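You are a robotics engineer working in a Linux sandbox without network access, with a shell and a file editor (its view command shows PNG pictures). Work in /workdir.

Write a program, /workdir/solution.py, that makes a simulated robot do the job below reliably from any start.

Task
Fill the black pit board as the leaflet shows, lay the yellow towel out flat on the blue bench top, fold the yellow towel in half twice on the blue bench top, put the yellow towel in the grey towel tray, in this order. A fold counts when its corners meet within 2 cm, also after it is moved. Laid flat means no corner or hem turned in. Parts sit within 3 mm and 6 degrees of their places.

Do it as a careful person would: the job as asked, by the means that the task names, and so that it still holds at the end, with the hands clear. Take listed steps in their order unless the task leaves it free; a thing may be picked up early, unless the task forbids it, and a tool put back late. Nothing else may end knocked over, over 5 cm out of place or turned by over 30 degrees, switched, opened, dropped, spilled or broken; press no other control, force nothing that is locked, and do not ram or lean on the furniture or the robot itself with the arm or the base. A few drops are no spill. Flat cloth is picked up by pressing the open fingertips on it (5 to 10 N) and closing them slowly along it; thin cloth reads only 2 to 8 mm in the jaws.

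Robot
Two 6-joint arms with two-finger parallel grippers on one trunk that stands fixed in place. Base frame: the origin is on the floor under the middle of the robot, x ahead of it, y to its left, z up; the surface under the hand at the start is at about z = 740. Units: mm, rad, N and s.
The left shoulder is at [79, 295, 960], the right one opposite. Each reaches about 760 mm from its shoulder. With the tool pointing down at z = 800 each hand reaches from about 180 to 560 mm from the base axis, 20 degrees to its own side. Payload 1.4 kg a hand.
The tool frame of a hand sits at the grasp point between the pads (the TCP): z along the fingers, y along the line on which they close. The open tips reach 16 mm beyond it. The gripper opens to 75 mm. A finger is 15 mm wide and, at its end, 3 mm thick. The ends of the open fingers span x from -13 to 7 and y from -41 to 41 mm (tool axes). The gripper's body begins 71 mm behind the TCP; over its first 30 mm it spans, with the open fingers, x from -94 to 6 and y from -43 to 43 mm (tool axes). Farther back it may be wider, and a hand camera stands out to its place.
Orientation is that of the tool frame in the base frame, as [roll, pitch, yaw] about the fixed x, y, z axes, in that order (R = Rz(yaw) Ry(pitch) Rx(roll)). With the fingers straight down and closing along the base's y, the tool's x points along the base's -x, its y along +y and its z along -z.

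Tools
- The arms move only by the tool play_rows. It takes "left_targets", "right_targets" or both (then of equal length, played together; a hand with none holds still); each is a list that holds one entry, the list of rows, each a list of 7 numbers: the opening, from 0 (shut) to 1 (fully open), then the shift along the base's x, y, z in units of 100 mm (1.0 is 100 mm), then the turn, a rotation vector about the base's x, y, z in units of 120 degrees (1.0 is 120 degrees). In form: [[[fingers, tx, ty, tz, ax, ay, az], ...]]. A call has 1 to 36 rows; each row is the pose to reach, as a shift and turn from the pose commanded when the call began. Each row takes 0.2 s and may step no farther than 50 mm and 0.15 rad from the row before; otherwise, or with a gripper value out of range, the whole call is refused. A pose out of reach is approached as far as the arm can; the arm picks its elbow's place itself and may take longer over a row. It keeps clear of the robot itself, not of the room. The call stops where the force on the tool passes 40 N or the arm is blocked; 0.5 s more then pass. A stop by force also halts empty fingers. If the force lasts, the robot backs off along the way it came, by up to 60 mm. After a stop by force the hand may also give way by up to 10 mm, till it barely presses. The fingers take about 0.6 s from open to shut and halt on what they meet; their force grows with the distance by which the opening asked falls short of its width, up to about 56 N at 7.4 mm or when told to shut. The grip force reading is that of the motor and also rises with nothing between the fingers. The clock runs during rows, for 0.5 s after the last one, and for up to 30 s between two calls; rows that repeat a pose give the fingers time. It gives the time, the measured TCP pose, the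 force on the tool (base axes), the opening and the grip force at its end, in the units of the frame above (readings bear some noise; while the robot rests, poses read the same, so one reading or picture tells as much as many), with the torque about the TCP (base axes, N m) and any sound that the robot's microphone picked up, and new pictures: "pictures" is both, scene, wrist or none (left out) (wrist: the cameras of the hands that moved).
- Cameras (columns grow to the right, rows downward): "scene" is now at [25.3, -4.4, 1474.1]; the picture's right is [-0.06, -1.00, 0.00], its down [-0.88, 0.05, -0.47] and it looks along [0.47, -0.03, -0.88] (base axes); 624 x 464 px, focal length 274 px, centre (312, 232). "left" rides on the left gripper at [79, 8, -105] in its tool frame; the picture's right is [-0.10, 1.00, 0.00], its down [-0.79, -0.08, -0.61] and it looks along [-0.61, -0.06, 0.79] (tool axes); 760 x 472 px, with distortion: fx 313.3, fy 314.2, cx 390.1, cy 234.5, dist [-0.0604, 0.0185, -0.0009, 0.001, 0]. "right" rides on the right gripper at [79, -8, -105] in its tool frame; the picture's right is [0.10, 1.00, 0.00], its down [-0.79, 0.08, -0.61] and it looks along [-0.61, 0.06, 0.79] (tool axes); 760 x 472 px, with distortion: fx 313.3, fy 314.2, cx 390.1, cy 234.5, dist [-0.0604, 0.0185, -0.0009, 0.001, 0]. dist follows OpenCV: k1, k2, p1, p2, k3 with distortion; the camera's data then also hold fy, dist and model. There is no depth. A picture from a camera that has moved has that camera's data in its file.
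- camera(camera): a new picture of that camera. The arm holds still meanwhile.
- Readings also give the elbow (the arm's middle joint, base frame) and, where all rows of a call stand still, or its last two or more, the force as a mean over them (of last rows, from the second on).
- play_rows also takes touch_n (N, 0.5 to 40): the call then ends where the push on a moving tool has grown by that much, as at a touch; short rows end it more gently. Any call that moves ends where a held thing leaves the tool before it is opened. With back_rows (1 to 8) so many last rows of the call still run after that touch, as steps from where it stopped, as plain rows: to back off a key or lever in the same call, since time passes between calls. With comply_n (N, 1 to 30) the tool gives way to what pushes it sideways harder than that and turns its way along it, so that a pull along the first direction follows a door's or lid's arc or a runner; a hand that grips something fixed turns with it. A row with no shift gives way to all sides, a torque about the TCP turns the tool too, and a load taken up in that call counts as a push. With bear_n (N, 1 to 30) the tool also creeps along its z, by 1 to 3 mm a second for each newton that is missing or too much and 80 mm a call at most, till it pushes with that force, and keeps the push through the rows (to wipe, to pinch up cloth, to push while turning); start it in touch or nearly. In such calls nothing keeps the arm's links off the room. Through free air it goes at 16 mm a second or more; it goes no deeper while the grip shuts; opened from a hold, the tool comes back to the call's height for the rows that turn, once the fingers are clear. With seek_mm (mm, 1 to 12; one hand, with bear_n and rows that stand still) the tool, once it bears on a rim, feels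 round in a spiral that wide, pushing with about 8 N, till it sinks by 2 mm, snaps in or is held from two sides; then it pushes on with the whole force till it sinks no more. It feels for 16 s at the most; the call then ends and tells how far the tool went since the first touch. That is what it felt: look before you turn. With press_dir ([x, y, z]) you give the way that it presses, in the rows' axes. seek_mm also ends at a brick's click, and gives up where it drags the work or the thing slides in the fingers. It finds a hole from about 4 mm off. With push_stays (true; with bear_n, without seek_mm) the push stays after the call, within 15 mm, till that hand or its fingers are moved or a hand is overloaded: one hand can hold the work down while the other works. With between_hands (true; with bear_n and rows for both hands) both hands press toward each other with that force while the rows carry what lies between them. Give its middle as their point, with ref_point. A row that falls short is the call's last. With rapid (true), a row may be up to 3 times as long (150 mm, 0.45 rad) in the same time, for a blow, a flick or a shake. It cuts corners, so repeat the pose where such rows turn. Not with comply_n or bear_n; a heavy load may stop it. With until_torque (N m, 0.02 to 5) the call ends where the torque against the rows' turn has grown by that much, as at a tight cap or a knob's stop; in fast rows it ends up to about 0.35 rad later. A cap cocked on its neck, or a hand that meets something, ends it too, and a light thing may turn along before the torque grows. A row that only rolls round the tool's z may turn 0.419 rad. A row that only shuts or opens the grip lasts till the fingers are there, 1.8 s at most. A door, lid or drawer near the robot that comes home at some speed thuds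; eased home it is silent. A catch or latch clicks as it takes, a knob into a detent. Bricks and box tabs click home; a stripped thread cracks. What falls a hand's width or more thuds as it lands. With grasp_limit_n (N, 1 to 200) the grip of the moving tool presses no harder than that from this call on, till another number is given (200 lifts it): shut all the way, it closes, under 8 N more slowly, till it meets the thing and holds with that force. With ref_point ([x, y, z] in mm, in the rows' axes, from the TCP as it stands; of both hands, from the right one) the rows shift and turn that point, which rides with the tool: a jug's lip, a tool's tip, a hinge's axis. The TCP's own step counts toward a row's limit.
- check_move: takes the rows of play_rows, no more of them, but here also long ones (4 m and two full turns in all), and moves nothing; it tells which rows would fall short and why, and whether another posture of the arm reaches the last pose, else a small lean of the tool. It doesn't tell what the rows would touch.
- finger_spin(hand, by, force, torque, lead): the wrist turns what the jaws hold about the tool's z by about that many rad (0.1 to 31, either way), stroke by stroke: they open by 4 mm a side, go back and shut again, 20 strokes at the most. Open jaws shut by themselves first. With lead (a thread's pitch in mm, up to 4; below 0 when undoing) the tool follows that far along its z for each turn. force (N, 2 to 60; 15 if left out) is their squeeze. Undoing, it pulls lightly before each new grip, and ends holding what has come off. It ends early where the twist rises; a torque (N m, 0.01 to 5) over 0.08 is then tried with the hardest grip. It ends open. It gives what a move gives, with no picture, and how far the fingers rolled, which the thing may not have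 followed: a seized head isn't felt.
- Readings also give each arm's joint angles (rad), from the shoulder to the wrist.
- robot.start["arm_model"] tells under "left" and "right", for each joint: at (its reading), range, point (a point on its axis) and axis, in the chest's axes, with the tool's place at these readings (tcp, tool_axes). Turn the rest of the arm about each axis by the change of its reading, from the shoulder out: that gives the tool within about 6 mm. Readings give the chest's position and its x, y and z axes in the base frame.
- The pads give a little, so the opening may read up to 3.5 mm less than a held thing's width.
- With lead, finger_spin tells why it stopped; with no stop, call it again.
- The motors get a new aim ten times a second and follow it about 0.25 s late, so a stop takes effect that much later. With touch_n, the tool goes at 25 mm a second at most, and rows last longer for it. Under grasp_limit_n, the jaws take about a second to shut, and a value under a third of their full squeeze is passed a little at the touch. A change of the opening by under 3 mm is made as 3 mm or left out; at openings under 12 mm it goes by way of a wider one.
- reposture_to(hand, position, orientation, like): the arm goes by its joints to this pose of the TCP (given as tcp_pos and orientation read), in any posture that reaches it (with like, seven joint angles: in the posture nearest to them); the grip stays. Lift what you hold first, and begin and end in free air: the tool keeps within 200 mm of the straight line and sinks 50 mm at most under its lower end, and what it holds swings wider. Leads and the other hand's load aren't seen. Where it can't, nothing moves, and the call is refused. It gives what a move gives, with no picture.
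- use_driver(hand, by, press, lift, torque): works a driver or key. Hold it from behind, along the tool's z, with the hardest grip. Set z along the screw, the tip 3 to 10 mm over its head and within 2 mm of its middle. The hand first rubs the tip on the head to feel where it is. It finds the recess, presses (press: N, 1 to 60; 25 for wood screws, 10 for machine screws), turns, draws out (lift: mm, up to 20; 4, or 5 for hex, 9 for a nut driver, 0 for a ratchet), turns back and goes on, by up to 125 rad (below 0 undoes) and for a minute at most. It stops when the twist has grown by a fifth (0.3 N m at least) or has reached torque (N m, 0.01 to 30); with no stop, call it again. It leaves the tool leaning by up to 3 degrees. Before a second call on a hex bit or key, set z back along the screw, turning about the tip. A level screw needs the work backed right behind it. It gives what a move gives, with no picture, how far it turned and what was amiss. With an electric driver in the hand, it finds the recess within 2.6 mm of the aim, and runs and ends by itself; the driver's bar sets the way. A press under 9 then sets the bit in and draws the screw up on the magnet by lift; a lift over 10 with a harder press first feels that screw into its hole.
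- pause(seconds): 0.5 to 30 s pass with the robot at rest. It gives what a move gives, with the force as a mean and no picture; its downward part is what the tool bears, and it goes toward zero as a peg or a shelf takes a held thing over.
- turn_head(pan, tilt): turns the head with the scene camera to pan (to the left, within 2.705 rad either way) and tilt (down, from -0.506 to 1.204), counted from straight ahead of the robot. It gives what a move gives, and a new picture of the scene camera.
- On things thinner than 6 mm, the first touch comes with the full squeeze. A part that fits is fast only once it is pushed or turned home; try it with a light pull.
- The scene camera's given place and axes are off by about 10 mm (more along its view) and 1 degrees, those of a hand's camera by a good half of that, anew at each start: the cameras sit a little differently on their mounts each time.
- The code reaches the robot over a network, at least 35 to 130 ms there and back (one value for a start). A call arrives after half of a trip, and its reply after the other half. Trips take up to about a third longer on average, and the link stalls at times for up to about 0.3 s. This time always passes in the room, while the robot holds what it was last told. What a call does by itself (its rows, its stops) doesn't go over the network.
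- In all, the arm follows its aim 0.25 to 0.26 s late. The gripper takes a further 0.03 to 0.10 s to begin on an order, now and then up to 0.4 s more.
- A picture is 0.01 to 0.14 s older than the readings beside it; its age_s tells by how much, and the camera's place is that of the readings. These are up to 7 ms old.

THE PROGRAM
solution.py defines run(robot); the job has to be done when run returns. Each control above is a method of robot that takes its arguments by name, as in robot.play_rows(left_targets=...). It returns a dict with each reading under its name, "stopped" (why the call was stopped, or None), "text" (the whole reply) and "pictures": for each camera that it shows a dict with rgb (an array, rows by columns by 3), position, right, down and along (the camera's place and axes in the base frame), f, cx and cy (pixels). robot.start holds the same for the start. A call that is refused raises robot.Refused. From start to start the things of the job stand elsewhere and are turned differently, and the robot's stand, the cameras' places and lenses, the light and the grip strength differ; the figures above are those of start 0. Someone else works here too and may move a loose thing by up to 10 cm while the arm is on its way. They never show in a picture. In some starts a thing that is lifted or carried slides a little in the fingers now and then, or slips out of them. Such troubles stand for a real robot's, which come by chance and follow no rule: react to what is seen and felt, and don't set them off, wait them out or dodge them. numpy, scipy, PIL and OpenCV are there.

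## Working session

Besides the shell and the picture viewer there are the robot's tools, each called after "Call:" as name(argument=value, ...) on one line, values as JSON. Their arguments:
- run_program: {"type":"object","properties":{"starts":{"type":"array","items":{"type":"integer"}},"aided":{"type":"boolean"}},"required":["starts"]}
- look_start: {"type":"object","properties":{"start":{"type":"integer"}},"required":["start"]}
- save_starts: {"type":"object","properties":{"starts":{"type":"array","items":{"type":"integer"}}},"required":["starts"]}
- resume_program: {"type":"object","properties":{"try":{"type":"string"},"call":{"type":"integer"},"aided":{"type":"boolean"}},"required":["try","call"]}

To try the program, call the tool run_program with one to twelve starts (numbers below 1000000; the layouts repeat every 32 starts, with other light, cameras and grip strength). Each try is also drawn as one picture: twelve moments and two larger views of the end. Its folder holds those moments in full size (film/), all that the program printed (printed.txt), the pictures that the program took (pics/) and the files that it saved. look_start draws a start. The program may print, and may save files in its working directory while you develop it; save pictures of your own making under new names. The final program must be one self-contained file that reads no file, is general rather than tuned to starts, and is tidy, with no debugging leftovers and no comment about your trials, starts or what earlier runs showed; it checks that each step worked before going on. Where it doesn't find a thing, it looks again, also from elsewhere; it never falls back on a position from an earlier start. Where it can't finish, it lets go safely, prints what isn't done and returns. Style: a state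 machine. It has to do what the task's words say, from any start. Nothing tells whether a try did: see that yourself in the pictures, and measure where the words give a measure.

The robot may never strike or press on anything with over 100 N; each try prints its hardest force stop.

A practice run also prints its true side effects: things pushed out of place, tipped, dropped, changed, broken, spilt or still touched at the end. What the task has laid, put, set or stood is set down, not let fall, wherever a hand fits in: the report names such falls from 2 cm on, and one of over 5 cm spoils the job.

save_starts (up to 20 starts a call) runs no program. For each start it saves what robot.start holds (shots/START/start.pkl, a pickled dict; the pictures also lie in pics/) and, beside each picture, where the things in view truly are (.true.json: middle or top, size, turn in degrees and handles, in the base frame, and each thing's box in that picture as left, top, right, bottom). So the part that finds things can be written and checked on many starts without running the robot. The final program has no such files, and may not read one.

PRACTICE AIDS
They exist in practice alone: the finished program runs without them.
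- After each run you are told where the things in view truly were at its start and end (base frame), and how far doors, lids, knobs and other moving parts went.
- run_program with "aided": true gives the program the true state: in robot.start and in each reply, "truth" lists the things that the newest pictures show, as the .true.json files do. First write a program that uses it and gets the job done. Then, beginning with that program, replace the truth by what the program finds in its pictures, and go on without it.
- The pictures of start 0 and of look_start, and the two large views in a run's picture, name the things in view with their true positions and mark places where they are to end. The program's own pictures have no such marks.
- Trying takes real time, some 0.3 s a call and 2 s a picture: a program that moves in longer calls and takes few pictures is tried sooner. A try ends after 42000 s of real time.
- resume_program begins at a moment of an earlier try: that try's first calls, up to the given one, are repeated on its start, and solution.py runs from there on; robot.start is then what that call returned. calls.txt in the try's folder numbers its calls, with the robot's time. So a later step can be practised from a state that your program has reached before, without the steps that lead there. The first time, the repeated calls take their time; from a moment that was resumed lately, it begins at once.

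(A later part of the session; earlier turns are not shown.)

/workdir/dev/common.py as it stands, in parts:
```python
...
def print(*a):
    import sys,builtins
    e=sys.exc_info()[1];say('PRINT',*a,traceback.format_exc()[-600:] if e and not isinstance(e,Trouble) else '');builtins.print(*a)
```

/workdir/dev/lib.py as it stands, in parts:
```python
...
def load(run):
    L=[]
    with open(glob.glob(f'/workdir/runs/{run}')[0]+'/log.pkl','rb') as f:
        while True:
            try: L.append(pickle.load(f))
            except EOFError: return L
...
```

```bash
cd /workdir; cat dev/hook.py dev/common.py dev/towel_log.py dev/short.py; cat tmp/t27.py
```

```text
import pickle, time, traceback, os
np.set_printoptions(precision=1, suppress=True, linewidth=200)
_t0=time.time();_LOG=[];_NOW=[0.0];_TRUTH={};_LAST=[None]
def say(*a):
    with open('log.txt','a') as f: f.write(' '.join(map(str,('%4.0f %5.1f #%d'%(time.time()-_t0,_NOW[0],len(_LOG)),*a)))+'\n')
_call=Rig.call
def _logged(self,control,**k):
    r=_call(self,control,**k);_NOW[0]=r.get('time',_NOW[0])
    for t in r.get('truth',[]): _TRUTH.setdefault(t['name'],[]).append(t)
    _LOG.append(1);_LAST[0]=r
    with open('log.pkl','ab') as f: pickle.dump((control,k,r,{h:dict(T=a.T,aim=a.aim,mount=a.mount,width=a.width,hold=a.hold) for h,a in self.arms.items()}),f)
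    if r.get('stopped'): say('  stop:',r['stopped'])
    if 'leant' in r.get('text',''): say('  LEANT:',[l for l in r['text'].split('\n') if 'leant' in l])
    return r
Rig.call=_logged
START=int(os.getcwd().split('start')[-1].split('_')[0])
NAMES={'socket':'wheel nut socket'}
def truth_of(name,near):
    c=[t for k,v in _TRUTH.items() if k.endswith(name) for t in v[-6:] if 'centre' in t][::-1]
    return min(c,key=lambda t:round(norm(np.array(t['centre'][:2])-near[:2])/20),default=None)
def traced(cls,name,after=None):
    f=getattr(cls,name)
    def g(self,*a,**k):
        t=time.process_time()
        try: r=f(self,*a,**k)
        except Trouble as e: say(name,'TROUBLE',e);raise
        m=after(self,r,*a,**k) if after else ''
        if m is not None: say(name,m)
        return r
    g.__name__=name;setattr(cls,name,g)
def hold_text(arm):
    if arm.held is None: return 'empty'
    return '%s w%.1f hold %s tilt %.1f'%(arm.hand[0],arm.width,arm.hold[:3,3].round(1),np.degrees(np.arctan2(arm.hold[0,2],-arm.hold[2,2])))
def on_board(part):
    b=_TRUTH['black pit board'][-1];B=pose(at_height(b['centre'],BENCH),rz(rad(b['yaw'])));t=truth_of(part.name,apply(B,part.seat[:3,3]))
    return (apply(inv(B),t['centre'])-part.seat[:3,3]).round(1),t['tilt'],b['centre'],b['yaw']
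def seat_note(H,r,arm):
    p=H.scene.seated()[-1];v=H.rig.hand_view(arm);f=H.mover.refit(v,H.scene.board,reach=0)
    if f: H.scene.board.T=f.T
    H.scene.things()
    return p.name,on_board(p) if _TRUTH else '',f and round(f.share,2),[(q.name[:3],None if s is None else round(s,2)) for q in H.scene.seated() for s in [H.at_home(v,q)]]
traced(Handler,'locate',lambda H,r,p,a:(p.name,r and (p.middle().round(),round(p.T[2,2],1)),r and _TRUTH and (truth_of(p.name,p.middle()) or {}).get('centre')))
traced(Handler,'confirm',lambda H,r,p,a:None if r else 'FAILED')
traced(Handler,'bring_nearer');traced(Handler,'set_upright');traced(Handler,'put_aside')
traced(Handler,'pick',lambda H,r,a,p,s:hold_text(a))
traced(Handler,'hand_over',lambda H,r,g,t,l:hold_text(t))
traced(Handler,'sight_seat',lambda H,r,a:(r,hold_text(a),apply(inv(H.scene.board.T),a.held.T[:3,3]).round(1)))
traced(Handler,'lower',lambda H,r,a,g:(round(r,1),a.force))
traced(Handler,'seat',seat_note);traced(Mover,'find_board',lambda M,r,a:M.scene.board.spot())
_cal=calibrate
def calibrate(a,s):
    _cal(a,s);S=_J[0].scene
    say('calib',a.hand,[round(float(norm(offset(a.true(r)@rel,T)[:3])),1) for r,rel,T,w in s],a.shift,S.board.spot()[0],[p.name for p in S.parts if p.T is None])
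_J=[];_ji=Job.__init__
def _init(s,r): _ji(s,r);_J.append(s)
Job.__init__=_init
traced(Handler,'astray',lambda H,r,p:[q.name for q in r]);traced(Handler,'at_home',lambda H,r,v,p:None if r is None or r>.6 else (p.name,round(r,2)));traced(Job,'recover');traced(Job,'get_ready');traced(Job,'seat_part',lambda J,r:None);traced(Job,'uncover_part')
def print(*a):
    import sys,builtins
    e=sys.exc_info()[1];say('PRINT',*a,traceback.format_exc()[-600:] if e and not isinstance(e,Trouble) else '');builtins.print(*a)
def corners_now():
    t=_TRUTH['yellow towel'][-1];return np.array(t['own_corners'])+getattr(_J[0],'frame',0),t
def cs():
    if not _TRUTH: return ''
    J=_J[0];c=corners_now()[0];d=cdist(c,c)
    if d.max()<90:
        c=c[np.argsort(c[:,2])];return 'at %s rel %s GAP %.0f flat %.0f'%((c[0]-[0,0,740]).round().astype(int).tolist(),(c[1:]-c[0]).round().astype(int).tolist(),d.max(),cdist(c[:,:2],c[:,:2]).max())
    if np.sort(d,1)[:,1].max()<60:
        P=sorted({tuple(sorted((i,np.argsort(d[i])[1]),key=lambda k:c[k,2])) for i in range(4)},key=lambda p:-c[p[0],1])
        return 'pairs '+' '.join('%s+%s'%((c[a]-[0,0,740]).round().astype(int).tolist(),(c[b]-c[a]).round().astype(int).tolist()) for a,b in P)
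    return str((c-[0,0,740]).round().astype(int).tolist())
def towel_note(label):
    J=_J[0];P=J.scene.towel
    if not P: return say(label,'no towel')
    q=P.quad();m='%s area %.3f sides %s flaw %.0f q01 %s'%(label,P.area/SHEET**2,norm(sides_of(q),axis=1).round().astype(int),P.flaw(),q[:2,:2].round().astype(int).tolist())
    if _TRUTH: m+=' | open %.2f %s'%(corners_now()[1]['lies_open'],cs())
    say(m.replace(', ',','))
def sty(T):
    h=bearing(np.cross(T[:3,1],UP));return '%d/%d/%d'%(round(math.degrees(h)),round(math.degrees(math.asin(T[:3,2]@level(h)))),round(math.degrees(math.asin(T[2,1]))))
def _ends(P): return (apply(P[-1],[0,0,16.2])-[0,0,740]).round().astype(int)
traced(Stroker,'displacement',lambda S,r,a,p:(a.hand[0],r[0][:2],round(float(r[1]),2)))
def _mname(m): return [k for k in ('CORNER','HEM','END','STACK','WALL') if globals()[k] is m][0]
_sw=Stroker.sweep_shut
def _sweep(S,paths,m):
    b=[(tips_of(a)-apply(P[0],[0,0,16.2])).round().astype(int).tolist() for a,P in paths.items()];c=cs();_sw(S,paths,m)
    say('shut',_mname(m),[(a.hand[0],_ends(P[1:2])[:2].tolist(),sty(P[0]),sty(P[-1]),'miss',e,(tips_of(a)-apply(P[1],[0,0,16.2])).round().astype(int).tolist(),a.width) for (a,P),e in zip(paths.items(),b)],'was',c)
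Stroker.sweep_shut=_sweep
_lift=Rig.lift
def _lift2(R,arms,h):
    r=_lift(R,arms,h)
    if _J[0].stroker.pinching: say('lifted',[a.width for a in arms],cs());[R.hand_view(a) for a in arms]
    return r
Rig.lift=_lift2
traced(Stroker,'pinch',lambda *a:None)
traced(Stroker,'carry',lambda S,r,paths,*a,**k:(S.rig.head_view() and [(a.hand[0],_ends(P).tolist(),(a.T[:3,3]-P[-1][:3,3]).round(),a.width) for a,P in paths.items()],cs()))
traced(Folder,'see_corners',lambda F,r,t,g:(None if r is None else r[:,:2].round().tolist(),'guess',g[:,:2].round().tolist()))
_rel=Stroker.release
def _release(S,o): say('letgo',[(a.hand[0],_ends([a.T]).tolist(),a.width) for a in S.pinching],cs());_rel(S,o)
Stroker.release=_release
traced(Spreader,'slide_tray',lambda F,r,s:s);traced(Spreader,'draw_near');traced(Spreader,'make_room',lambda F,r:(r[0].middle[:2],round(r[0].turn,1),r[1][:2]))
traced(Job,'see_towel',lambda J,r:towel_note('>'+r.__name__))
LAYINGS_ALLOWED,SETBACKS_ALLOWED=6,8
_ro={353:(4,4),359:(4,4),372:(4,4),379:(4,4),354:(4,15),361:(4,15),377:(4,15),382:(4,15)}.get(START,(9,9))
CORNER,HEM=CORNER._replace(rolls=_ro),HEM._replace(rolls=_ro)
if START in (356,372,382): SQUEEZING=-1
_st=Job.stow
def _stow(J):
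    _st(J);J.see_towel();a=J.handler.by_nearness(J.scene.towel.middle)[0];room=J.mover.room(a)
    for T in J.mover.viewpoints(a,J.scene.towel.middle-[40,0,0],(200,260,330),leans=(30,45,60)):
        if room(T)>25: J.mover.travel(a,T);J.rig.hand_view(a);break
    J.LAST=True;return J.put_tray_back
_stow.__name__='stow';Job.stow=_stow
_lo=Job.lay_out
def _lay(J): return None if getattr(J,'LAST',0) else _lo(J)
_lay.__name__='lay_out';Job.lay_out=_lay
exec(open('/workdir/dev/lib.py').read())
import re
parts={p.name:p for p in kit()}
for run in sys.argv[1:]:
    L=load(run);out=[]
    for n,(c,k,r,st) in enumerate(L[:260]):
        if n>38 and c=='camera' and k['camera']!='scene':
            h=k['camera'];a=st[h]
            if a['width']<40: continue
            view=View(r['pictures'][h],a['T']@a['mount'],gripper(a['T'],a['width']))
            for t in r['truth']:
                nm='socket' if 'socket' in t['name'] else t['name']
                if nm in parts and isinstance(parts[nm],Ring) and 'centre' in t and t['centre'][2]<(756 if 'nut' in nm else 768):
                    p=parts[nm];cen=np.array(t['centre'],float);d=norm(cen-view.eye);uv=view.project(cen)
                    if d<340 and norm(uv-view.centre)<170:
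                        t0=time.time();f=resting_fit(view,p,p.at(cen,0));k_=[i for i,q in enumerate(p.rests) if q is p.rest(f.T)][0]
                        place=p.spot(f.T)[0];ms=[fit_at_rest(view,p,q,place,np.radians(range(0,60 if i<2 else 360,15 if i<2 else 20)),3) for i,q in enumerate(p.rests)]
                        out.append((t['tilt'],k_,nm[:4],n+1,round(d),' '.join('%.2f/%d'%(m.share,m.count) for m in ms),round(time.time()-t0,1)))
    print(run,len(out),'right',sum((o[0]>90)==(o[1]==1) and o[1]!=2 for o in out))
    for o in [o for o in out if o[0]>20][:6]+[o for o in out if o[0]<=20 and (o[1] or float(o[5][:4])<.7)]: print('  ',*o)
    del L
```

```bash
cd /workdir; cat src/50_arms.py; cat src/47_towel_sight.py
```

```text
# ---------------------------------------------------------------- the arms and their motion

FULL_OPENING = 75.0
JOINT_WEIGHTS = np.array([3.0, 3.0, 2.5, 1.5, 1.0, 0.8])


def finger_points():
    """Points on the left finger's skin, with its pad at y = 0."""
    points = []
    for z in (16, 10, 3, -5, -14, -24, -35, -46, -58, -70):
        edge, thin = (np.interp(-z, (-16, 2.4, 27, 55), v) for v in ((-5.5, -21, -43, -58), (2, 4.2, 10, 20)))
        thick = np.interp(-z, (-16, 12, 48), (3, 7, 22))
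        shares = np.linspace(0, 1, 2 + int((8 - edge) / 14))
        points += [[edge + s * (8 - edge), thin + s * (thick - thin), z, 0] for s in shares]
        points += [[edge, 0, z, 0], [8, 0, z, 0]]
    return np.array(points, float)


FINGER_BALLS = finger_points()
HAND_BALLS = np.array(
    [[x, y, -87, 21] for x in (-78, -44, -10) for y in (-27, 0, 27)]
    + [[-44, 0, -125, 47], [-44, 0, -166, 50], [25, 0, -115, 16], [55, 0, -115, 16], [87, 0, -115, 22]],
    float,
)


def hand_balls(width):
    finger = FINGER_BALLS + [0, width / 2, 0, 0]
    return np.vstack([finger, finger * [1, -1, 1, 1], HAND_BALLS])


def placed(T, balls):
    """Balls, given as rows of x, y, z and radius, moved by T."""
    return np.c_[apply(T, balls[:, :3]), balls[:, 3]]


def gap(balls, things, most=80.0):
    """The least distance between some balls and (solids, pose) pairs."""
    for solids, T in things:
        local = (balls[:, :3] - T[:3, 3]) @ T[:3, :3]
        low, high = (local - balls[:, 3:]).min(0), (local + balls[:, 3:]).max(0)
        for solid in solids:
            if np.maximum(low - solid.high, solid.low - high).max() < most:
                outside = (local @ solid.planes[:, :3].T + solid.planes[:, 3]).max(1)
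                most = min(most, (outside - balls[:, 3]).min())
    return most


def gap_between(balls, others):
    return (cdist(balls[:, :3], others[:, :3]) - balls[:, 3:] - others[:, 3]).min()


def elbow_room(hand, T):
    """How far a hand stays from its own shoulder and upper arm."""
    base, elbow = (F[:3, 3] for F in frames(hand, angles_for(hand, T))[:2])
    upper_arm = np.c_[np.linspace(base, elbow, 7), np.full(7, 48)]
    column = np.c_[np.linspace(shoulder(hand), shoulder(hand) - UP * 90, 4), np.full(4, 62)]
    return gap_between(placed(T, HAND_BALLS), np.vstack([upper_arm, column]))


def between(A, B, share):
    turn = rotm(share * rotvec(B[:3, :3] @ A[:3, :3].T))
    return pose(A[:3, 3] + share * (B[:3, 3] - A[:3, 3]), turn @ A[:3, :3])


def strides(A, B):
    """How many rows at full speed lie between two poses."""
    d = offset(A, B)
    return max(norm(d[:3]) / 45, norm(d[3:]) / 0.135)


def line(A, B, steps=8):
    return [between(A, B, share) for share in np.linspace(0, 1, steps + 1)[1:]]


class Arm:
    """What an arm reads and was told, how its true pose differs from that, and what it holds."""

    def __init__(self, hand, reply):
        self.hand = hand
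        self.offsets, self.sag, self.shift = np.zeros(6), np.full(3, rad(0.3)), np.zeros(3)
        self.mount = CAMERA_MOUNT[hand]
        self.opening, self.held, self.hold = FULL_OPENING, None, None
        self.note(reply)
        self.aim = self.read

    def note(self, reply):
        turn = Rotation.from_euler("xyz", reply[self.hand + "_orientation"]).as_matrix()
        self.read = pose(reply[self.hand + "_tcp_pos"], turn)
        self.angles = angles_for(self.hand, self.read)
        self.width = reply[self.hand + "_gripper_width"]
        self.force = np.array(reply[self.hand + "_ft_force"])

    def slack(self, angles):
        """How far the true joint angles lie from the ones that are read."""
        return self.offsets + np.r_[0, self.sag * weight_torques(angles), 0, 0]

    def true(self, read):
        angles = angles_for(self.hand, read)
        return shifted(frames(self.hand, angles + self.slack(angles))[-1], self.shift)

    def angles_at(self, T):
        """The joint angles that are read at a true pose."""
        angles = angles_for(self.hand, shifted(T, -self.shift))
        return angles - self.slack(angles - self.slack(angles))

    def reading_at(self, T):
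        return frames(self.hand, self.angles_at(T))[-1]

    @property
    def T(self):
        return self.true(self.read)

    def leeway(self, T):
        """How far the joints are from their limits at a true pose (rad)."""
        angles = self.angles_at(T)
        return min((angles - LOWEST).min(), (HIGHEST - angles).min())

    def distance(self, T):
        """How far the joints have to turn to get to a pose."""
        return norm((self.angles_at(T) - self.angles) * JOINT_WEIGHTS)

    def sweep(self, A, B, steps=None):
        """The true poses on the way from A to B when all joints turn evenly."""
        a, b = (angles_for(self.hand, shifted(T, -self.shift)) for T in (A, B))
        shares = np.linspace(0, 1, 1 + (steps or max(2, math.ceil(abs(b - a) @ [16, 16, 12, 7, 5, 4]))))[1:]
        return [shifted(frames(self.hand, a + share * (b - a))[-1], self.shift) for share in shares]

    def balls(self, T, width=None, loaded=True):
        """Balls that cover the arm, and what it holds, at a true pose."""
        parts = [hand_balls(max(self.width, self.opening) if width is None else width)]
        if loaded and self.held is not None:
            parts.append(placed(self.hold, self.held.balls))
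        angles = angles_for(self.hand, shifted(T, -self.shift))
        base, elbow, wrist = (F[:3, 3] + self.shift for F in frames(self.hand, angles)[:3])
        links = [[*(elbow + s * (wrist - elbow)), 55] for s in (0, 0.25, 0.5, 0.75, 1)] + [[*(base + elbow) / 2, 55]]
        return np.vstack([placed(T, np.vstack(parts)), links])


class Rig:
    """Plays paths of true tool poses on the robot and takes its pictures."""

    def __init__(self, robot):
        self.robot = robot
        self.arms = {hand: Arm(hand, robot.start) for hand in SIDE}
        self.head_error = np.eye(4)

    def call(self, control, **arguments):
        try:
            reply = getattr(self.robot, control)(**arguments)
        except self.robot.Refused as refusal:
            raise Trouble(f"the robot refused a move: {refusal}")
        for arm in self.arms.values():
            if arm.hand + "_tcp_pos" in reply:
                arm.note(reply)
        return reply

    def play(self, paths, speed=1.0, rest=0, trust=0.0, **options):
        """Follow paths of equal length in step; tells whether the robot stopped short.

        With trust 1 the rows count from where the arms were read, which takes out their lag.
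        """
        nodes = {}
        if any(arm.leeway(T) < -0.15 for arm in paths for T in paths[arm]):
            raise Trouble("a pose is out of reach")
        for arm, path in paths.items():
            arm.aim = between(arm.aim, arm.read, trust)
            nodes[arm] = [arm.aim] + [arm.reading_at(T) for T in path]
        lengths = np.max([[strides(A, B) for A, B in zip(n, n[1:])] for n in nodes.values()], axis=0)
        run = np.r_[0, np.cumsum(lengths + 1e-6)]
        count = max(1, math.ceil(run[-1] / speed - 0.01))
        marks = np.linspace(0, 1, count + 1)[1:]
        if count > 2:
            marks = np.cumsum(np.r_[0.5, np.ones(count - 1), 0.5]) / count
        places = np.interp(np.r_[marks, np.ones(rest)] * run[-1], run, np.arange(len(run)))
        rows = {arm: [pose_along(n, place) for place in places] for arm, n in nodes.items()}
        for first in range(0, len(places), 36):
            if self.send({arm: r[first : first + 36] for arm, r in rows.items()}, **options):
                return True
        return False

    def send(self, rows, openings=None, **options):
        for arm, poses in rows.items():
            widths = openings[arm] if openings else [arm.opening] * len(poses)
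            options[arm.hand + "_targets"] = [[as_row(arm.aim, T, w) for T, w in zip(poses, widths)]]
        reply = self.call("play_rows", pictures="none", **options)
        stopped = reply["stopped"] or "out of reach" in reply["text"]
        for arm, poses in rows.items():
            arm.aim = arm.read if stopped else poses[-1]
        return stopped

    def straight(self, goals, speed=1.0, **options):
        return self.play({arm: line(arm.true(arm.aim), T) for arm, T in goals.items()}, speed, **options)

    def settle(self, goals, within=1.0, tries=3, speed=0.5):
        """Go straight to nearby poses and correct the lag of the soft joints."""
        for _ in range(tries):
            if all(norm(offset(arm.T, T) * [1, 1, 1, 60, 60, 60]) < within for arm, T in goals.items()):
                return
            if self.play({arm: line(arm.T, T) for arm, T in goals.items()}, speed, trust=1.0):
                raise Trouble("the arm met something")

    def grip(self, openings, rows=1, **options):
        """Set the jaws, in so many even steps."""
        steps = {arm: np.linspace(arm.opening, width, rows + 1)[1:] for arm, width in openings.items()}
        for arm, width in openings.items():
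            arm.opening = width
        return self.send({arm: [arm.aim] * rows for arm in openings}, steps, **options)

    def press(self, arms, force, rows, **options):
        """Creep down till the hands bear with a force; the aims are unknown until they lift again."""
        return self.send({arm: [arm.aim] * rows for arm in arms}, bear_n=force, press_dir=[0, 0, -1], **options)

    def ease_off(self, arm):
        """Take the load off a hand that presses, till it begins to rise."""
        height = arm.T[2, 3]
        for _ in range(6):
            if arm.T[2, 3] < height + 1:
                self.send({arm: [shifted(arm.aim, UP * 8)]})
        arm.aim = arm.read

    def lift(self, arms, height):
        """Raise hands that press on something, and take the aims from where they come to rest."""
        starts = {arm: arm.true(arm.aim) for arm in arms}
        stopped = self.play({arm: [within_reach(arm, T, shifted(T, UP * height))] for arm, T in starts.items()}, 0.4)
        for arm in arms:
            arm.aim = arm.read
        return stopped

    def hand_view(self, arm):
        picture = self.call("camera", camera=arm.hand)["pictures"][arm.hand]
        return View(picture, arm.T @ arm.mount, gripper(arm.T, arm.width))

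    def head_view(self):
        picture = self.call("camera", camera="scene")["pictures"]["scene"]
        axes = Rotation.from_matrix(np.array([picture["right"], picture["down"], picture["along"]]).T).as_matrix()
        return View(picture, pose(picture["position"], axes) @ self.head_error)


def within_reach(arm, start, goal):
    """The last pose on the straight line to a goal that the arm can take."""
    return [start, *itertools.takewhile(lambda T: arm.leeway(T) > -0.02, line(start, goal))][-1]


def pose_along(nodes, place):
    k = min(int(place), len(nodes) - 2)
    return between(nodes[k], nodes[k + 1], place - k)


def as_row(start, T, width):
    turn = rotvec(T[:3, :3] @ start[:3, :3].T) / rad(120)
    return [float(v) for v in (min(1, max(0, width / FULL_OPENING)), *(T[:3, 3] - start[:3, 3]) / 100, *turn)]


def parked(hand):
    """A pose in which the arm hides nothing of the bench from the head."""
    return tool([280, 300 * SIDE[hand], 1300], 0, rad(90))
# ---------------------------------------------------------------- seeing the towel

SHEET = 296.0
PACE = 2.0


def yellow(view):
    """How much each pixel looks like the towel, from 0 to 1."""
    red, blue = view.tones[..., 1], view.tones[..., 2]
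    return np.clip((-blue - 0.15) / 0.5, 0, 1) * (red > -0.15) * (red < 0.2 - 0.3 * blue)


def area(polygon):
    return cv2.contourArea(polygon[:, :2].astype(np.float32))


class Patch:
    """The rim of the towel as a picture shows it: evenly spaced points, with the cloth to their left."""

    def __init__(self, ring):
        ring = ring[:: 1 if cv2.contourArea(ring[:, :2].astype(np.float32), True) > 0 else -1]
        ring = gaussian_filter1d(ring, 1.5, axis=0, mode="wrap")
        run = np.r_[0, np.cumsum(norm(np.roll(ring, -1, 0) - ring, axis=1))]
        s = np.arange(0, run[-1], PACE)
        self.rim = np.c_[np.interp(s, run[:-1], ring[:, 0]), np.interp(s, run[:-1], ring[:, 1]), np.full(len(s), BENCH)]
        self.area = area(self.rim)
        moments = cv2.moments(self.rim[:, :2].astype(np.float32))
        self.middle = np.array([moments["m10"] / moments["m00"], moments["m01"] / moments["m00"], BENCH])

    @staticmethod
    def seen(view, low, high, z=BENCH + 4, cell=1.5):
        """The largest yellow patch within a rectangle, or None."""
        plan = Plan(view, low, high, z, cell)
        mask = ((plan.of(yellow(view).astype(np.float32)) > 0.5) & plan.seen).astype(np.uint8)
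        mask = cv2.morphologyEx(mask, cv2.MORPH_OPEN, np.ones((3, 3)))
        rings = cv2.findContours(mask, cv2.RETR_EXTERNAL, cv2.CHAIN_APPROX_NONE)[0]
        ring = max((plan.points[ring[:, 0, 1], ring[:, 0, 0]] for ring in rings), key=area, default=None)
        return Patch(ring) if ring is not None and area(ring) > 2500 else None

    def depth(self, point):
        """How far a point lies inside the rim."""
        return cv2.pointPolygonTest(self.rim[:, :2].astype(np.float32), (float(point[0]), float(point[1])), True)

    def turns(self, near, far):
        """How far the rim turns to the left at each point, judged by the stretches from near to far on both sides."""
        near, far = int(near / PACE), int(far / PACE)
        before = np.roll(self.rim, near, 0) - np.roll(self.rim, far, 0)
        after = np.roll(self.rim, -far, 0) - np.roll(self.rim, -near, 0)
        return np.arctan2(np.cross(before, after)[:, 2], (before * after).sum(1))

    def tips(self):
        """The indices of the rim's pointed places."""
        turns = self.turns(0, 16)
        return np.flatnonzero((turns == maximum_filter1d(turns, 15, mode="wrap")) & (turns > rad(40)))

    def inward(self, k):
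        """The direction from a point of the rim into the cloth."""
        return unit(np.cross(UP, self.rim[(k + 11) % len(self.rim)] - self.rim[k - 11]))

    def corner(self, guess, turn):
        """The square corner near a guess that has a side along a direction, or None."""
        axes = rz(turn).T[:2]
        runs = abs(unit(np.roll(self.rim, -3, 0) - np.roll(self.rim, 3, 0)) @ axes.T) > 0.85
        for reach in (75, 50):
            near = norm(self.rim - guess, axis=1) < reach
            sides = [(self.rim[near & runs[:, 1 - k]] - guess) @ axes[k] for k in (0, 1)]
            if min(map(len, sides)) < 8:
                return None
            guess = guess + [np.median(side) for side in sides] @ axes
        return guess if self.depth(guess) > -12 else None

    def hems(self, facing):
        """Stretches of the rim that may be a whole hem, as (doubt, first index, last index), the likeliest first.

        Those whose outer side faces in the given direction are preferred.
        """
        sharp, bends, choices = self.turns(0, 12), self.turns(0, 22), []
        for a, b in itertools.permutations(self.tips(), 2):
            stretch = np.arange(a, a + (b - a) % len(self.rim)) % len(self.rim)
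            length, chord = len(stretch) * PACE, self.rim[b] - self.rim[a]
            if 120 < norm(chord) < SHEET + 15 and length < 1.5 * SHEET:
                doubt = abs(length - SHEET + 12) / 30 + (length - norm(chord)) / 60
                doubt += 6 * (bends[stretch[12:-12]] ** 2).mean() + 4 * np.maximum(0, rad(75) - sharp[[a, b]]).sum()
                choices.append((doubt + 1.5 * (1 - unit(chord) @ level(facing + math.pi / 2)), a, b))
        return sorted(choices)

    def quad(self):
        """The corners, anticlockwise from the near left one, at which four straight sides fitted to the rim meet."""
        box = np.c_[cv2.boxPoints(cv2.minAreaRect(self.rim[:, :2].astype(np.float32))), np.full(4, BENCH)]
        box = np.array(sorted(box, key=lambda corner: bearing(corner - self.middle)))
        along, across = side_offsets(self.rim, box)
        lines = []
        for k in range(4):
            own = (abs(across).argmin(0) == k) & (abs(along[k] - 0.5) < 0.44)
            points = self.rim[own] if own.sum() > 4 else box[[k, (k + 1) % 4]]
            dx, dy, x, y = cv2.fitLine(points[:, :2].astype(np.float32), cv2.DIST_L2, 0, 0.01, 0.01).ravel()
            lines.append(np.cross([x, y, 1], [x + dx, y + dy, 1]))
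        meets = np.cross(np.roll(lines, 1, 0), lines)
        corners = np.c_[meets[:, :2] / meets[:, 2:], np.full(4, BENCH)]
        return np.roll(corners, -unit(sides_of(corners))[:, 1].argmin(), 0)

    def flaw(self):
        """How far the rim and its four straight sides lie apart at the most."""
        corners = self.quad()
        return max(abs(side_offsets(self.rim, corners)[1].min(0)).max(), *(-self.depth(c) for c in corners))


def sides_of(corners):
    return np.roll(corners, -1, 0) - corners


def side_offsets(points, corners):
    """For each side of a polygon and each point: its share of the way along that side, and how far it lies inside."""
    sides, reach = sides_of(corners)[:, None], points - corners[:, None]
    return (reach * sides).sum(2) / (sides**2).sum(2), np.cross(unit(sides), reach)[..., 2]
```

```bash
cd /workdir; cat src/60_moving.py; cat tmp/plan3.py; cat dev/pics.py
```

```text
# ---------------------------------------------------------------- getting about without touching

SIGHT_LINE = unit([-0.33, 0.0, 0.94])
ARMS_APART = 22
WHIMS = np.arange(9) + 2.0


def strain(arm, T):
    """How awkward a pose is for the arm; infinite where it cannot be held."""
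    leeway, elbow = arm.leeway(T), arm.angles_at(T)[2]
    return math.inf if leeway < 0.04 or elbow < 0.6 else max(0, 0.3 - leeway) * 5 + max(0, 1.1 - elbow) * 4


def crowding(clearance, least=3.0):
    return math.inf if clearance < least else max(0, 12 - clearance) / 4


def least_costly(choices, surcharge):
    """The best of some (cost, ...) choices, or None; the surcharge is only reckoned for those that can win."""
    best = (math.inf,)
    for choice in sorted(choices, key=lambda choice: choice[0]):
        if choice[0] >= best[0]:
            break
        best = min(best, (choice[0] + surcharge(choice), *choice[1:]), key=lambda choice: choice[0])
    return best if best[0] < math.inf else None


def shortest_way(arm, poses, is_clear):
    """The poses along the shortest clear route from the first pose to the second, by way of the others."""
    angles = [arm.angles_at(T) * JOINT_WEIGHTS for T in poses]
    lengths, legs = cdist(angles, angles) + 0.05, {}
    while True:
        before = shortest_path(lengths, indices=0, return_predecessors=True)[1]
        if before[1] < 0:
            return None
        route = [1]
        while route[0] != 0:
            route.insert(0, before[route[0]])
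        for leg in zip(route, route[1:]):
            if leg not in legs:
                legs[leg] = arm.sweep(poses[leg[0]], poses[leg[1]])
                if not all(is_clear(T) for T in legs[leg]):
                    lengths[leg] = 0
                    break
        else:
            return [T for leg in zip(route, route[1:]) for T in legs[leg]]


def aside(hand):
    """Where an arm waits while the other works."""
    return tool([330, 290 if hand == "left" else -380, 1040], 0, rad(30))


class Mover:
    """Chooses poses and ways for the arms that keep clear of the scene and of each other."""

    def __init__(self, rig, scene):
        self.rig, self.scene, self.arms = rig, scene, rig.arms
        self.misses = 0

    def whim(self, T):
        """A cost for a pose that changes with each miss, so that a step is not tried the same way again."""
        return self.misses and min(self.misses, 3) * (1 + math.sin(self.misses * 2.1 + T[:3, :3].ravel() @ WHIMS)) / 2

    def other(self, arm):
        return self.arms[OTHER[arm.hand]]

    def room(self, arm, *but, other=True):
        """A function that gives the arm's clearance at a pose; with low, the fingers may be down at the bench."""
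        things = self.scene.obstacles(arm.held, self.other(arm).held, *but)
        mate = self.other(arm).balls(self.other(arm).T) if other else None

        def clearance(T, width=None, low=False, loaded=True):
            balls = arm.balls(T, width, loaded)
            heights = (balls[:, 2] - balls[:, 3])[balls[:, 3] > (15 if low else -1)] - BENCH
            most = min(75.0, heights.min())
            if T[0, 3] < 350:
                read = arm.reading_at(T)
                most = gap(arm.balls(read, width, False), [(PLATFORM, pose())], min(most, 4 * elbow_room(arm.hand, read)))
            return gap(balls, things, min(most, gap_between(balls, mate) - ARMS_APART) if other else most)

        return clearance

    def way(self, arm, goal, margin, but=()):
        """The shortest clear way through a few raised poses; a tight start or end is left as fast as can be."""
        clearance, start = self.room(arm, *but), arm.true(arm.aim)
        ends = [(T, clearance(T)) for T in (start, goal)]
        vias = [shifted(T, [-0.2 * rise, 0, rise]) for T in (start, goal) for rise in (30, 70, 130, 210)]
        vias += [shifted(start, UP * 50), start @ pose([0, 0, -50])]
        halfway = arm.sweep(start, goal, 2)[0]
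        vias += [shifted(halfway, [dx, 0, rise]) for dx in (-70, 0, 70) for rise in (40, 110, 200)]
        vias += [aside(arm.hand), tool([380, 180 * SIDE[arm.hand], 1000], 0, rad(20))]
        poses = [start, goal] + [T for T in vias if arm.leeway(T) > 0.02]
        for grace in (0, 50):

            def is_clear(T):
                gone = [max(0, norm(offset(E, T) * [1, 1, 1, 100, 100, 100]) - grace) for E, _ in ends]
                return clearance(T) > min(margin, *(left - 1 - grace / 20 + d / 5 for (_, left), d in zip(ends, gone)))

            way = shortest_way(arm, poses, is_clear)
            if way:
                return way
        raise Trouble("there is no clear way for the arm")

    def travel(self, arm, goal, margin=25, but=(), rest=1, alone=True):
        """Go to a pose by a clear way; when the arm works alone, the other makes room for it."""
        other = self.other(arm)
        if alone and not other.held and gap_between(arm.balls(goal), other.balls(other.T)) < 60 + ARMS_APART:
            self.step_aside(other)
        if self.rig.play({arm: self.way(arm, goal, margin, but)}, 0.75 if arm.held else 1.0, rest, trust=0.5):
            raise Trouble("the arm was stopped on its way")

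    def step_aside(self, arm):
        if norm(arm.T[:3, 3] - aside(arm.hand)[:3, 3]) > 40:
            if self.rig.play({arm: self.way(arm, aside(arm.hand), 25)}, trust=0.5):
                raise Trouble("the arm was stopped on its way")

    def park(self):
        """Raise both arms out of the head's sight."""
        ways = {arm: self.way(arm, parked(hand), 25) for hand, arm in self.arms.items()}
        count = max(len(way) for way in ways.values())
        ways = {arm: [pose_along([arm.T] + way, s) for s in np.linspace(0, len(way), count + 1)[1:]] for arm, way in ways.items()}
        if self.rig.play(ways, trust=0.5):
            raise Trouble("the arms were stopped on their way up")

    def viewpoints(self, arm, target, distances, leans=(-20, 0, 15, 30, 45), margin=30):
        """Poses from which the hand's camera sees a point, the handiest first."""
        clearance, choices = self.room(arm, other=False), []
        for k, distance in enumerate(distances):
            for lean, heading in itertools.product(leans, range(-160, 161, 20)):
                T = tool(target, rad(heading), rad(lean))
                T = shifted(T, -T[:3, :3] @ (arm.mount[:3, 3] + distance * SIGHT_LINE))
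                angles = arm.angles_at(T)
                if angles[2] > 0.85 and arm.leeway(T) > 0.08:
                    choices.append((arm.distance(T) + abs(lean - 15) / 30 + abs(angles[5]) + k + self.whim(T), T))
        for _, T in sorted(choices, key=lambda choice: choice[0]):
            eye = apply(T, arm.mount[:3, 3])
            blocked = first_hit(self.scene.things(), eye, unit(target - eye)[None])[0][0] < norm(target - eye) - 60
            if not blocked and clearance(T) > margin:
                yield T

    def look_at(self, arm, target, distances, **options):
        """A picture of a point from the hand's camera, or None where the arm cannot get a view."""
        for T in self.viewpoints(arm, target, distances, **options):
            self.travel(arm, T)
            return self.rig.hand_view(arm)
        return None

    def refit(self, view, thing, spread=(6, 6, 5, 1.2, 1.2, 1.2), reach=30):
        """The outline of the board or the tray in a hand's picture, starting from where it was last seen."""
        seated = self.scene.seated() if thing is self.scene.board else []
        view = view.among(self.scene.things(thing, *seated))
        solids = thing.solids + [moved(solid, part.seat) for part in seated for solid in part.solids]
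        guesses = [thing.T]
        if reach:
            tries = [thing.T @ pose([0, 0, z], rz(rad(a))) for a, z in ((0, 0), (-4, 0), (4, 0), (0, 14), (0, -14))]
            guesses = [T for _, T in slide(view, solids, tries, reach, BENCH_BLUE)[:1]]
        fits = [Fit([view], solids, T, spread, thing.T, (10, 6, 4, 3, 2), BENCH_BLUE) for T in guesses]
        return fits[0] if fits and fits[0].share > 0.6 and fits[0].count > 50 else None

    def find_board(self, first):
        """Find the board again from farther off; gives the view that shows it."""
        board = self.scene.board
        for arm, distances in ((first, (340, 400, 280)), (self.other(first), (400, 480, 560))):
            view = self.look_at(arm, board.middle(), distances, margin=50)
            fit = view and self.refit(view, board, (40, 40, 8, 2, 2, 10), 60)
            if view and not fit:
                fit = self.scene.find(view, board, board.spot()[0], least=0.5)
            if fit:
                board.T = fit.T
                return view
        raise Trouble("the board is not to be seen")


# ---------------------------------------------------------------- calibration


def find_mount(rig, arm):
    """Where the hand's camera really sits, from the outline of the fingers in its picture."""
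    view = rig.hand_view(arm)
    view.T, view.things = CAMERA_MOUNT[arm.hand], []
    solids = [moved(s, pose([0, side * arm.width / 2, 0])) for side in (1, -1) for s in FINGERS[side]] + PALM
    guesses = [pose(-view.T[:3, 2] * d) for d in range(-30, 36, 5)]
    guess = pose(slide(view, solids, guesses, 50, ANY_BACKDROP)[0][1][:3, 3])
    fit = Fit([view], solids, guess, [8, 8, 10, 0.3, 0.3, 0.3], pose(), (12, 8, 5, 3, 2), ANY_BACKDROP)
    if fit.share < 0.6:
        raise Trouble("the fingers are unclear in the hand's picture")
    arm.mount = inv(fit.T) @ view.T


def sightings(mover, arm, thing, count):
    """See a thing from poses that differ widely; (reading, its pose in the tool frame and on the bench, weights)."""
    poses = list(mover.viewpoints(arm, thing.middle(), (290, 350, 420, 500, 580, 660), range(0, 76, 15), 60))
    angles = np.reshape([arm.angles_at(T) for T in poses], (-1, 6)) * [1.5, 1.5, 1, 1, 1, 0.5]
    nearness = np.array([np.clip(1.5 - norm(T[:3, 3] - thing.middle()) / 500, 0.2, 1) for T in poses])
    chosen = [0] if poses else []
    while len(chosen) < min(count + 3, len(poses)):
        chosen.append((cdist(angles, angles[chosen]).min(1) * nearness).argmax())
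    planned, spare, found = chosen[:count], chosen[count:], []
    doubt = np.diag([0.3] * 3 + [0.001] * 3) * (1 if thing is mover.scene.board else 4)
    while planned:
        k = min(planned, key=lambda k: arm.distance(poses[k]))
        planned.remove(k)
        mover.travel(arm, poses[k], margin=60, rest=2)
        fit = mover.refit(mover.rig.hand_view(arm), thing, (40, 40, 40, 6, 6, 6), 90)
        if fit and fit.count > 100:
            found.append((arm.read, inv(arm.T) @ fit.T, thing.T, np.linalg.cholesky(inv(fit.cov / 4 + doubt**2)).T))
        elif spare:
            planned.append(spare.pop(0))
    return found


def calibrate(arm, seen):
    """Find the joint offsets, the sag and the shift of an arm that make its sightings agree with the head's."""
    if len(seen) < 2:
        raise Trouble(f"the {arm.hand} hand has seen too little to calibrate its arm")

    def residuals(x):
        arm.offsets, arm.sag, arm.shift = rad(2.5) * x[:6], rad(0.3) + rad(0.12) * x[6:9], [12, 9, 4] * x[9:12]
        twist, misses = pose(R=rotm(rad(0.25) * x[12:])), [x]
        for read, relative, T, weights in seen:
            miss = weights @ offset(arm.true(read) @ twist @ relative, T)
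            misses.append(miss / (1 + miss @ miss / 60) ** 0.25)
        return np.concatenate(misses)

    x = least_squares(residuals, np.zeros(15), max_nfev=25).x
    if np.median(abs(residuals(x)[len(x) :])) > 3:
        raise Trouble(f"the sightings of the {arm.hand} hand do not agree")
    arm.mount = pose(R=rotm(rad(0.25) * x[12:])) @ arm.mount
exec(open('/workdir/tmp/plan.py').read().split("if __name__")[0])
class Done(Exception): pass
def flat(q):
    r=np.vstack([q[k]+np.outer(np.linspace(0,1,150,endpoint=False),q[(k+1)%4]-q[k]) for k in range(4)]);return Patch(r)
def setpatch(S,P):
    o=Patch.seen;Patch.seen=staticmethod(lambda *a:P);S.find_towel(None);Patch.seen=staticmethod(o)
if __name__=='__main__':
  for n in map(int,sys.argv[1:]):
    p,t,pk,T=max([h for k,h in H.items() if k%32==n],key=lambda h:h[2])
    M=full(n);K=Stroker(M);F=Folder(K);P=Spreader(F);S=M.scene;t0=time.time();S.find_towel(View(p,T))
    try: place,shift=P.make_room()
    except Trouble as e: print(n,e);continue
    S.tray.T=shifted(S.tray.T,shift);got=[];t1=time.time()
    def pinch(route,m): got.append(route);raise Done
    K.pinch=pinch
    def go(f,*a):
        got.clear()
        try: f(*a)
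        except Done: return brief(got[0])
    a=pk and go(P.spread,place,USUAL_FACING);t2=time.time();d=pk and not a and go(P.draw_near,place)
    q=square(place.middle,place.turn);setpatch(S,flat(q));b=go(P.spread,place,USUAL_FACING);far=go(P.spread,place,0.);c,sb,way=F.scheme(q)
    print(n,'%.0f+%.0fs'%(t1-t0,t2-t1),place.middle[:2].astype(int),round(math.degrees(place.turn)),shift[:2].astype(int) if shift.any() else '','H',a,d or '','|F',b and b.split()[0],'far',far and far.split()[0],'|',sb,way,brief(F.first_fold(q[:2],strip_of(q,sb)[:2])),flush=True)
"""pics.py cols run:call ... : the pictures of those (1-based) log entries; run:a-b for a range"""
exec(open('/workdir/dev/lib.py').read())
ims=[];cols=int(sys.argv[1]);C={}
for a in sys.argv[2:]:
    run,n=a.split(':');L=C.setdefault(run,None) or load(run);C[run]=L;lo,hi=(n.split('-')*2)[:2] if '-' in n else (n,n)
    for k in range(int(lo),int(hi)+1):
        for name,p in L[k-1][2].get('pictures',{}).items():
            im=p['rgb'][...,::-1];im=(im if name=='scene' else im[::-1,::-1]).copy();cv2.putText(im,f'{run[-3:]} #{k} {name}',(4,22),0,.8,(0,255,255),2);ims.append(im)
W=1600//cols;sheet(ims,'/workdir/tmp/a.png',cols,W,int(W*.62));print(len(ims))
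```

```bash
cd /workdir; for s in 352 353 359 369 377 378 372; do echo "== $s"; grep -hE '>(fold_again|stow|put_tray_back|lay_out|fold) |see_corners|shut (HEM|END|STACK)' runs/038_start$s/log.txt | tail -8 | cut -c11-260 | sed 's/np.float64//g; s/, /,/g' | grep -E 'pairs|GAP' | sed -E 's/.*(see_corners|shut [A-Z]+|>[a-z_]+).*(pairs.*|at \[.*)/\1 \2/' ; done
```

```text
== 352
>fold_again pairs [313,105,7]+[1,-7,5] [330,-190,3]+[7,-2,5]
shut END pairs [313,105,7]+[1,-7,5] [330,-190,3]+[7,-2,5]
>fold_again pairs [313,111,6]+[0,-6,5] [328,-179,3]+[7,-3,5]
shut END pairs [313,111,6]+[0,-6,5] [328,-179,3]+[7,-3,5]
>stow at [323,-170,3] rel [[6,-4,5],[7,-11,14],[0,4,20]] GAP 20 flat 17
shut STACK at [324,-170,3] rel [[5,-3,5],[7,-10,15],[-1,5,22]] GAP 23 flat 17
>lay_out at [403,-414,7] rel [[-4,2,4],[-6,-3,12],[-14,15,15]] GAP 25 flat 21
>lay_out at [401,-299,7] rel [[-5,2,4],[-6,-2,11],[-14,16,15]] GAP 26 flat 21
== 353
>fold_again pairs [312,196,5]+[6,3,5] [325,-101,3]+[-9,8,4]
shut END pairs [312,196,5]+[6,3,5] [325,-101,3]+[-9,8,4]
>stow at [307,183,3] rel [[4,4,4],[11,14,13],[7,-1,21]] GAP 22 flat 18
shut STACK at [307,183,3] rel [[4,4,4],[11,14,14],[8,-1,22]] GAP 23 flat 18
>put_tray_back at [499,-181,7] rel [[-12,1,3],[-9,13,9],[-13,-2,24]] GAP 27 flat 16
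== 359
>fold_again pairs [314,96,4]+[0,-9,8] [343,-200,3]+[7,-4,6]
shut END pairs [314,96,4]+[0,-8,8] [343,-200,3]+[7,-4,6]
>stow at [340,-187,3] rel [[5,-5,5],[6,-10,15],[-4,4,22]] GAP 23 flat 17
shut STACK at [340,-187,3] rel [[5,-5,5],[6,-10,16],[-3,5,24]] GAP 25 flat 17
>put_tray_back at [424,-393,7] rel [[-8,-6,0],[-14,-10,2],[-12,7,11]] GAP 19 flat 17
>put_tray_back at [414,-259,7] rel [[-8,-6,1],[-13,-10,4],[-11,8,11]] GAP 19 flat 18
== 369
>fold_again pairs [322,-9,7]+[6,-7,4] [334,-305,3]+[11,-2,6]
shut END pairs [322,-9,7]+[6,-7,4] [334,-305,3]+[11,-2,6]
>stow at [334,-296,3] rel [[8,-3,5],[10,-11,17],[3,3,21]] GAP 23 flat 16
shut STACK at [334,-296,3] rel [[9,-3,5],[10,-11,18],[4,4,22]] GAP 23 flat 16
>lay_out at [443,-499,7] rel [[-2,-8,3],[-9,-20,9],[-17,-3,18]] GAP 25 flat 22
>lay_out at [442,-423,7] rel [[-1,-7,3],[-9,-19,9],[-17,-2,17]] GAP 24 flat 21
== 377
>fold_again pairs [328,136,7]+[5,-3,4] [330,-161,3]+[7,0,6]
shut END pairs [328,136,7]+[6,-3,5] [330,-161,3]+[7,0,6]
>stow at [329,-152,3] rel [[5,0,5],[-1,-5,15],[-9,14,18]] GAP 25 flat 21
shut STACK at [329,-151,3] rel [[5,-1,6],[-1,-6,15],[-11,15,17]] GAP 25 flat 23
>lay_out at [430,-387,7] rel [[23,-11,5],[7,3,12],[24,-18,13]] GAP 33 flat 30
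>lay_out at [426,-276,7] rel [[23,-11,5],[7,3,12],[24,-18,13]] GAP 33 flat 30
== 378
>fold_again pairs [310,-144,4]+[11,-8,7] [313,-441,3]+[9,-3,5]
shut END pairs [310,-144,4]+[11,-8,7] [313,-441,3]+[9,-3,5]
>stow at [310,-429,3] rel [[9,-4,5],[17,-16,16],[5,-2,22]] GAP 28 flat 23
shut STACK at [310,-429,3] rel [[9,-3,5],[17,-15,17],[6,0,25]] GAP 28 flat 23
>lay_out at [378,-651,7] rel [[4,-10,4],[16,-28,9],[-2,-15,20]] GAP 33 flat 32
>lay_out at [373,-538,7] rel [[5,-11,3],[17,-28,9],[-1,-15,19]] GAP 34 flat 33
== 372
```

```bash
cd /workdir; for s in 352 353 359 369 377 378; do echo "== $s"; grep -hE -A5 'shut END' runs/038_start$s/log.txt | tail -6 | grep -E 'shut|carry|letgo|>stow' | cut -c11-330 | sed 's/np.float64//g; s/, /,/g; s/array//g; s/was pairs.*//; s/pairs.*//; s/|.*//; s/at \[.*//' ; grep -h '>fold_again' runs/038_start$s/log.txt | tail -1 | cut -c11-120| sed 's/|.*//'; done; python - <<'P'
exec(open('/workdir/dev/lib.py').read())
L=load('038_start353')
print([t for t in L[-1][2].get('truth',[])+L[-3][2].get('truth',[]) if 'towel' in t['name']][:2])
P
```

```text
== 352
 #385 shut END [('r',[383,84],'3/35/-9','3/35/55','miss',[-1,0,0],[5,10,-3],8.3)] 
 #389 carry ([('r',[392,-143,23],([ 3.,-0., 4.]),5.1)],'
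 #390 letgo [('r',[393,-143,24],5.1)] 
 #394 >stow area 0.269 sides [159 153 146 157] flaw 12 q01 [[308,-25],[317,-184]] 
 #378 >fold_again area 0.505 sides [295 150 300 149] flaw 9 q01 [[302,110],[318,-184]] 
== 353
 #434 shut END [('l',[399,-69],'2/25/9','2/25/-55','miss',[0,1,1],[4,-9,-2],8.9)] 
 #438 carry ([('l',[388,161,23],([3.,0.,4.]),8.1)],'
 #439 letgo [('l',[390,162,24],8.1)] 
 #443 >stow area 0.273 sides [161 156 150 154] flaw 14 q01 [[308,199],[315,38]] 
 #427 >fold_again area 0.516 sides [302 152 302 149] flaw 8 q01 [[311,200],[318,-102]] 
== 359
 #389 shut END [('r',[390,71],'5/35/-9','5/35/55','miss',[0,0,1],[6,11,-2],8.2)] 
 #393 carry ([('r',[407,-160,23],([1.,1.,2.]),7.0)],'
 #394 letgo [('r',[408,-160,24],7.0)] 
 #398 >stow area 0.264 sides [159 150 147 155] flaw 10 q01 [[320,-42],[335,-200]] 
 #382 >fold_again area 0.513 sides [302 150 302 148] flaw 10 q01 [[308,93],[335,-207]] 
== 369
 #429 shut END [('r',[403,-38],'3/25/-9','3/25/55','miss',[0,1,1],[6,9,-3],8.5)] 
 #433 carry ([('r',[410,-269,23],([ 4.,-1., 3.]),5.3)],'
 #434 letgo [('r',[412,-269,24],5.3)] 
 #438 >stow area 0.283 sides [161 159 150 161] flaw 14 q01 [[323,-155],[337,-315]] 
 #422 >fold_again area 0.526 sides [301 154 305 151] flaw 9 q01 [[320,-11],[333,-311]] 
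== 377
 #375 shut END [('r',[407,105],'0/35/-9','0/35/55','miss',[2,1,0],[7,10,-4],8.6)] 
 #379 carry ([('r',[403,-124,23],([-2., 3., 6.]),7.6)],'
 #380 letgo [('r',[403,-124,24],7.6)] 
 #384 >stow area 0.260 sides [159 149 143 156] flaw 9 q01 [[325,-2],[328,-161]] 
 #368 >fold_again area 0.509 sides [298 149 301 150] flaw 7 q01 [[327,136],[327,-162]] 
== 378
 #391 shut END [('r',[394,-177],'0/25/-9','0/25/55','miss',[0,0,1],[12,8,-1],6.0)] 
 #395 carry ([('r',[391,-408,23],([ 2.,-1., 4.]),5.8)],'
 #396 letgo [('r',[391,-409,22],5.8)] 
 #400 >stow area 0.287 sides [158 160 156 163] flaw 14 q01 [[310,-292],[315,-449]] 
 #384 >fold_again area 0.526 sides [303 153 303 152] flaw 10 q01 [[311,-144],[313,-447]] 
[{'name': 'yellow towel', 'centre': [563.0, -235.0, 761.0], 'corners': [[490.0, -168.0, 756.0], [498.0, -308.0, 750.0], [644.0, -298.0, 749.0], [628.0, -160.0, 765.0]], 'top_z': 788.0, 'own_corners': [[499.0, -181.0, 747.0], [487.0, -180.0, 750.0], [490.0, -168.0, 756.0], [486.0, -183.0, 771.0]], 'lies_open': 0.25}, {'name': 'yellow towel', 'centre': [563.0, -235.0, 761.0], 'corners': [[490.0, -168.0, 756.0], [498.0, -308.0, 750.0], [644.0, -298.0, 749.0], [628.0, -160.0, 765.0]], 'top_z': 788.0, 'own_corners': [[499.0, -181.0, 747.0], [487.0, -180.0, 750.0], [490.0, -168.0, 756.0], [486.0, -183.0, 771.0]], 'lies_open': 0.25}]
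```

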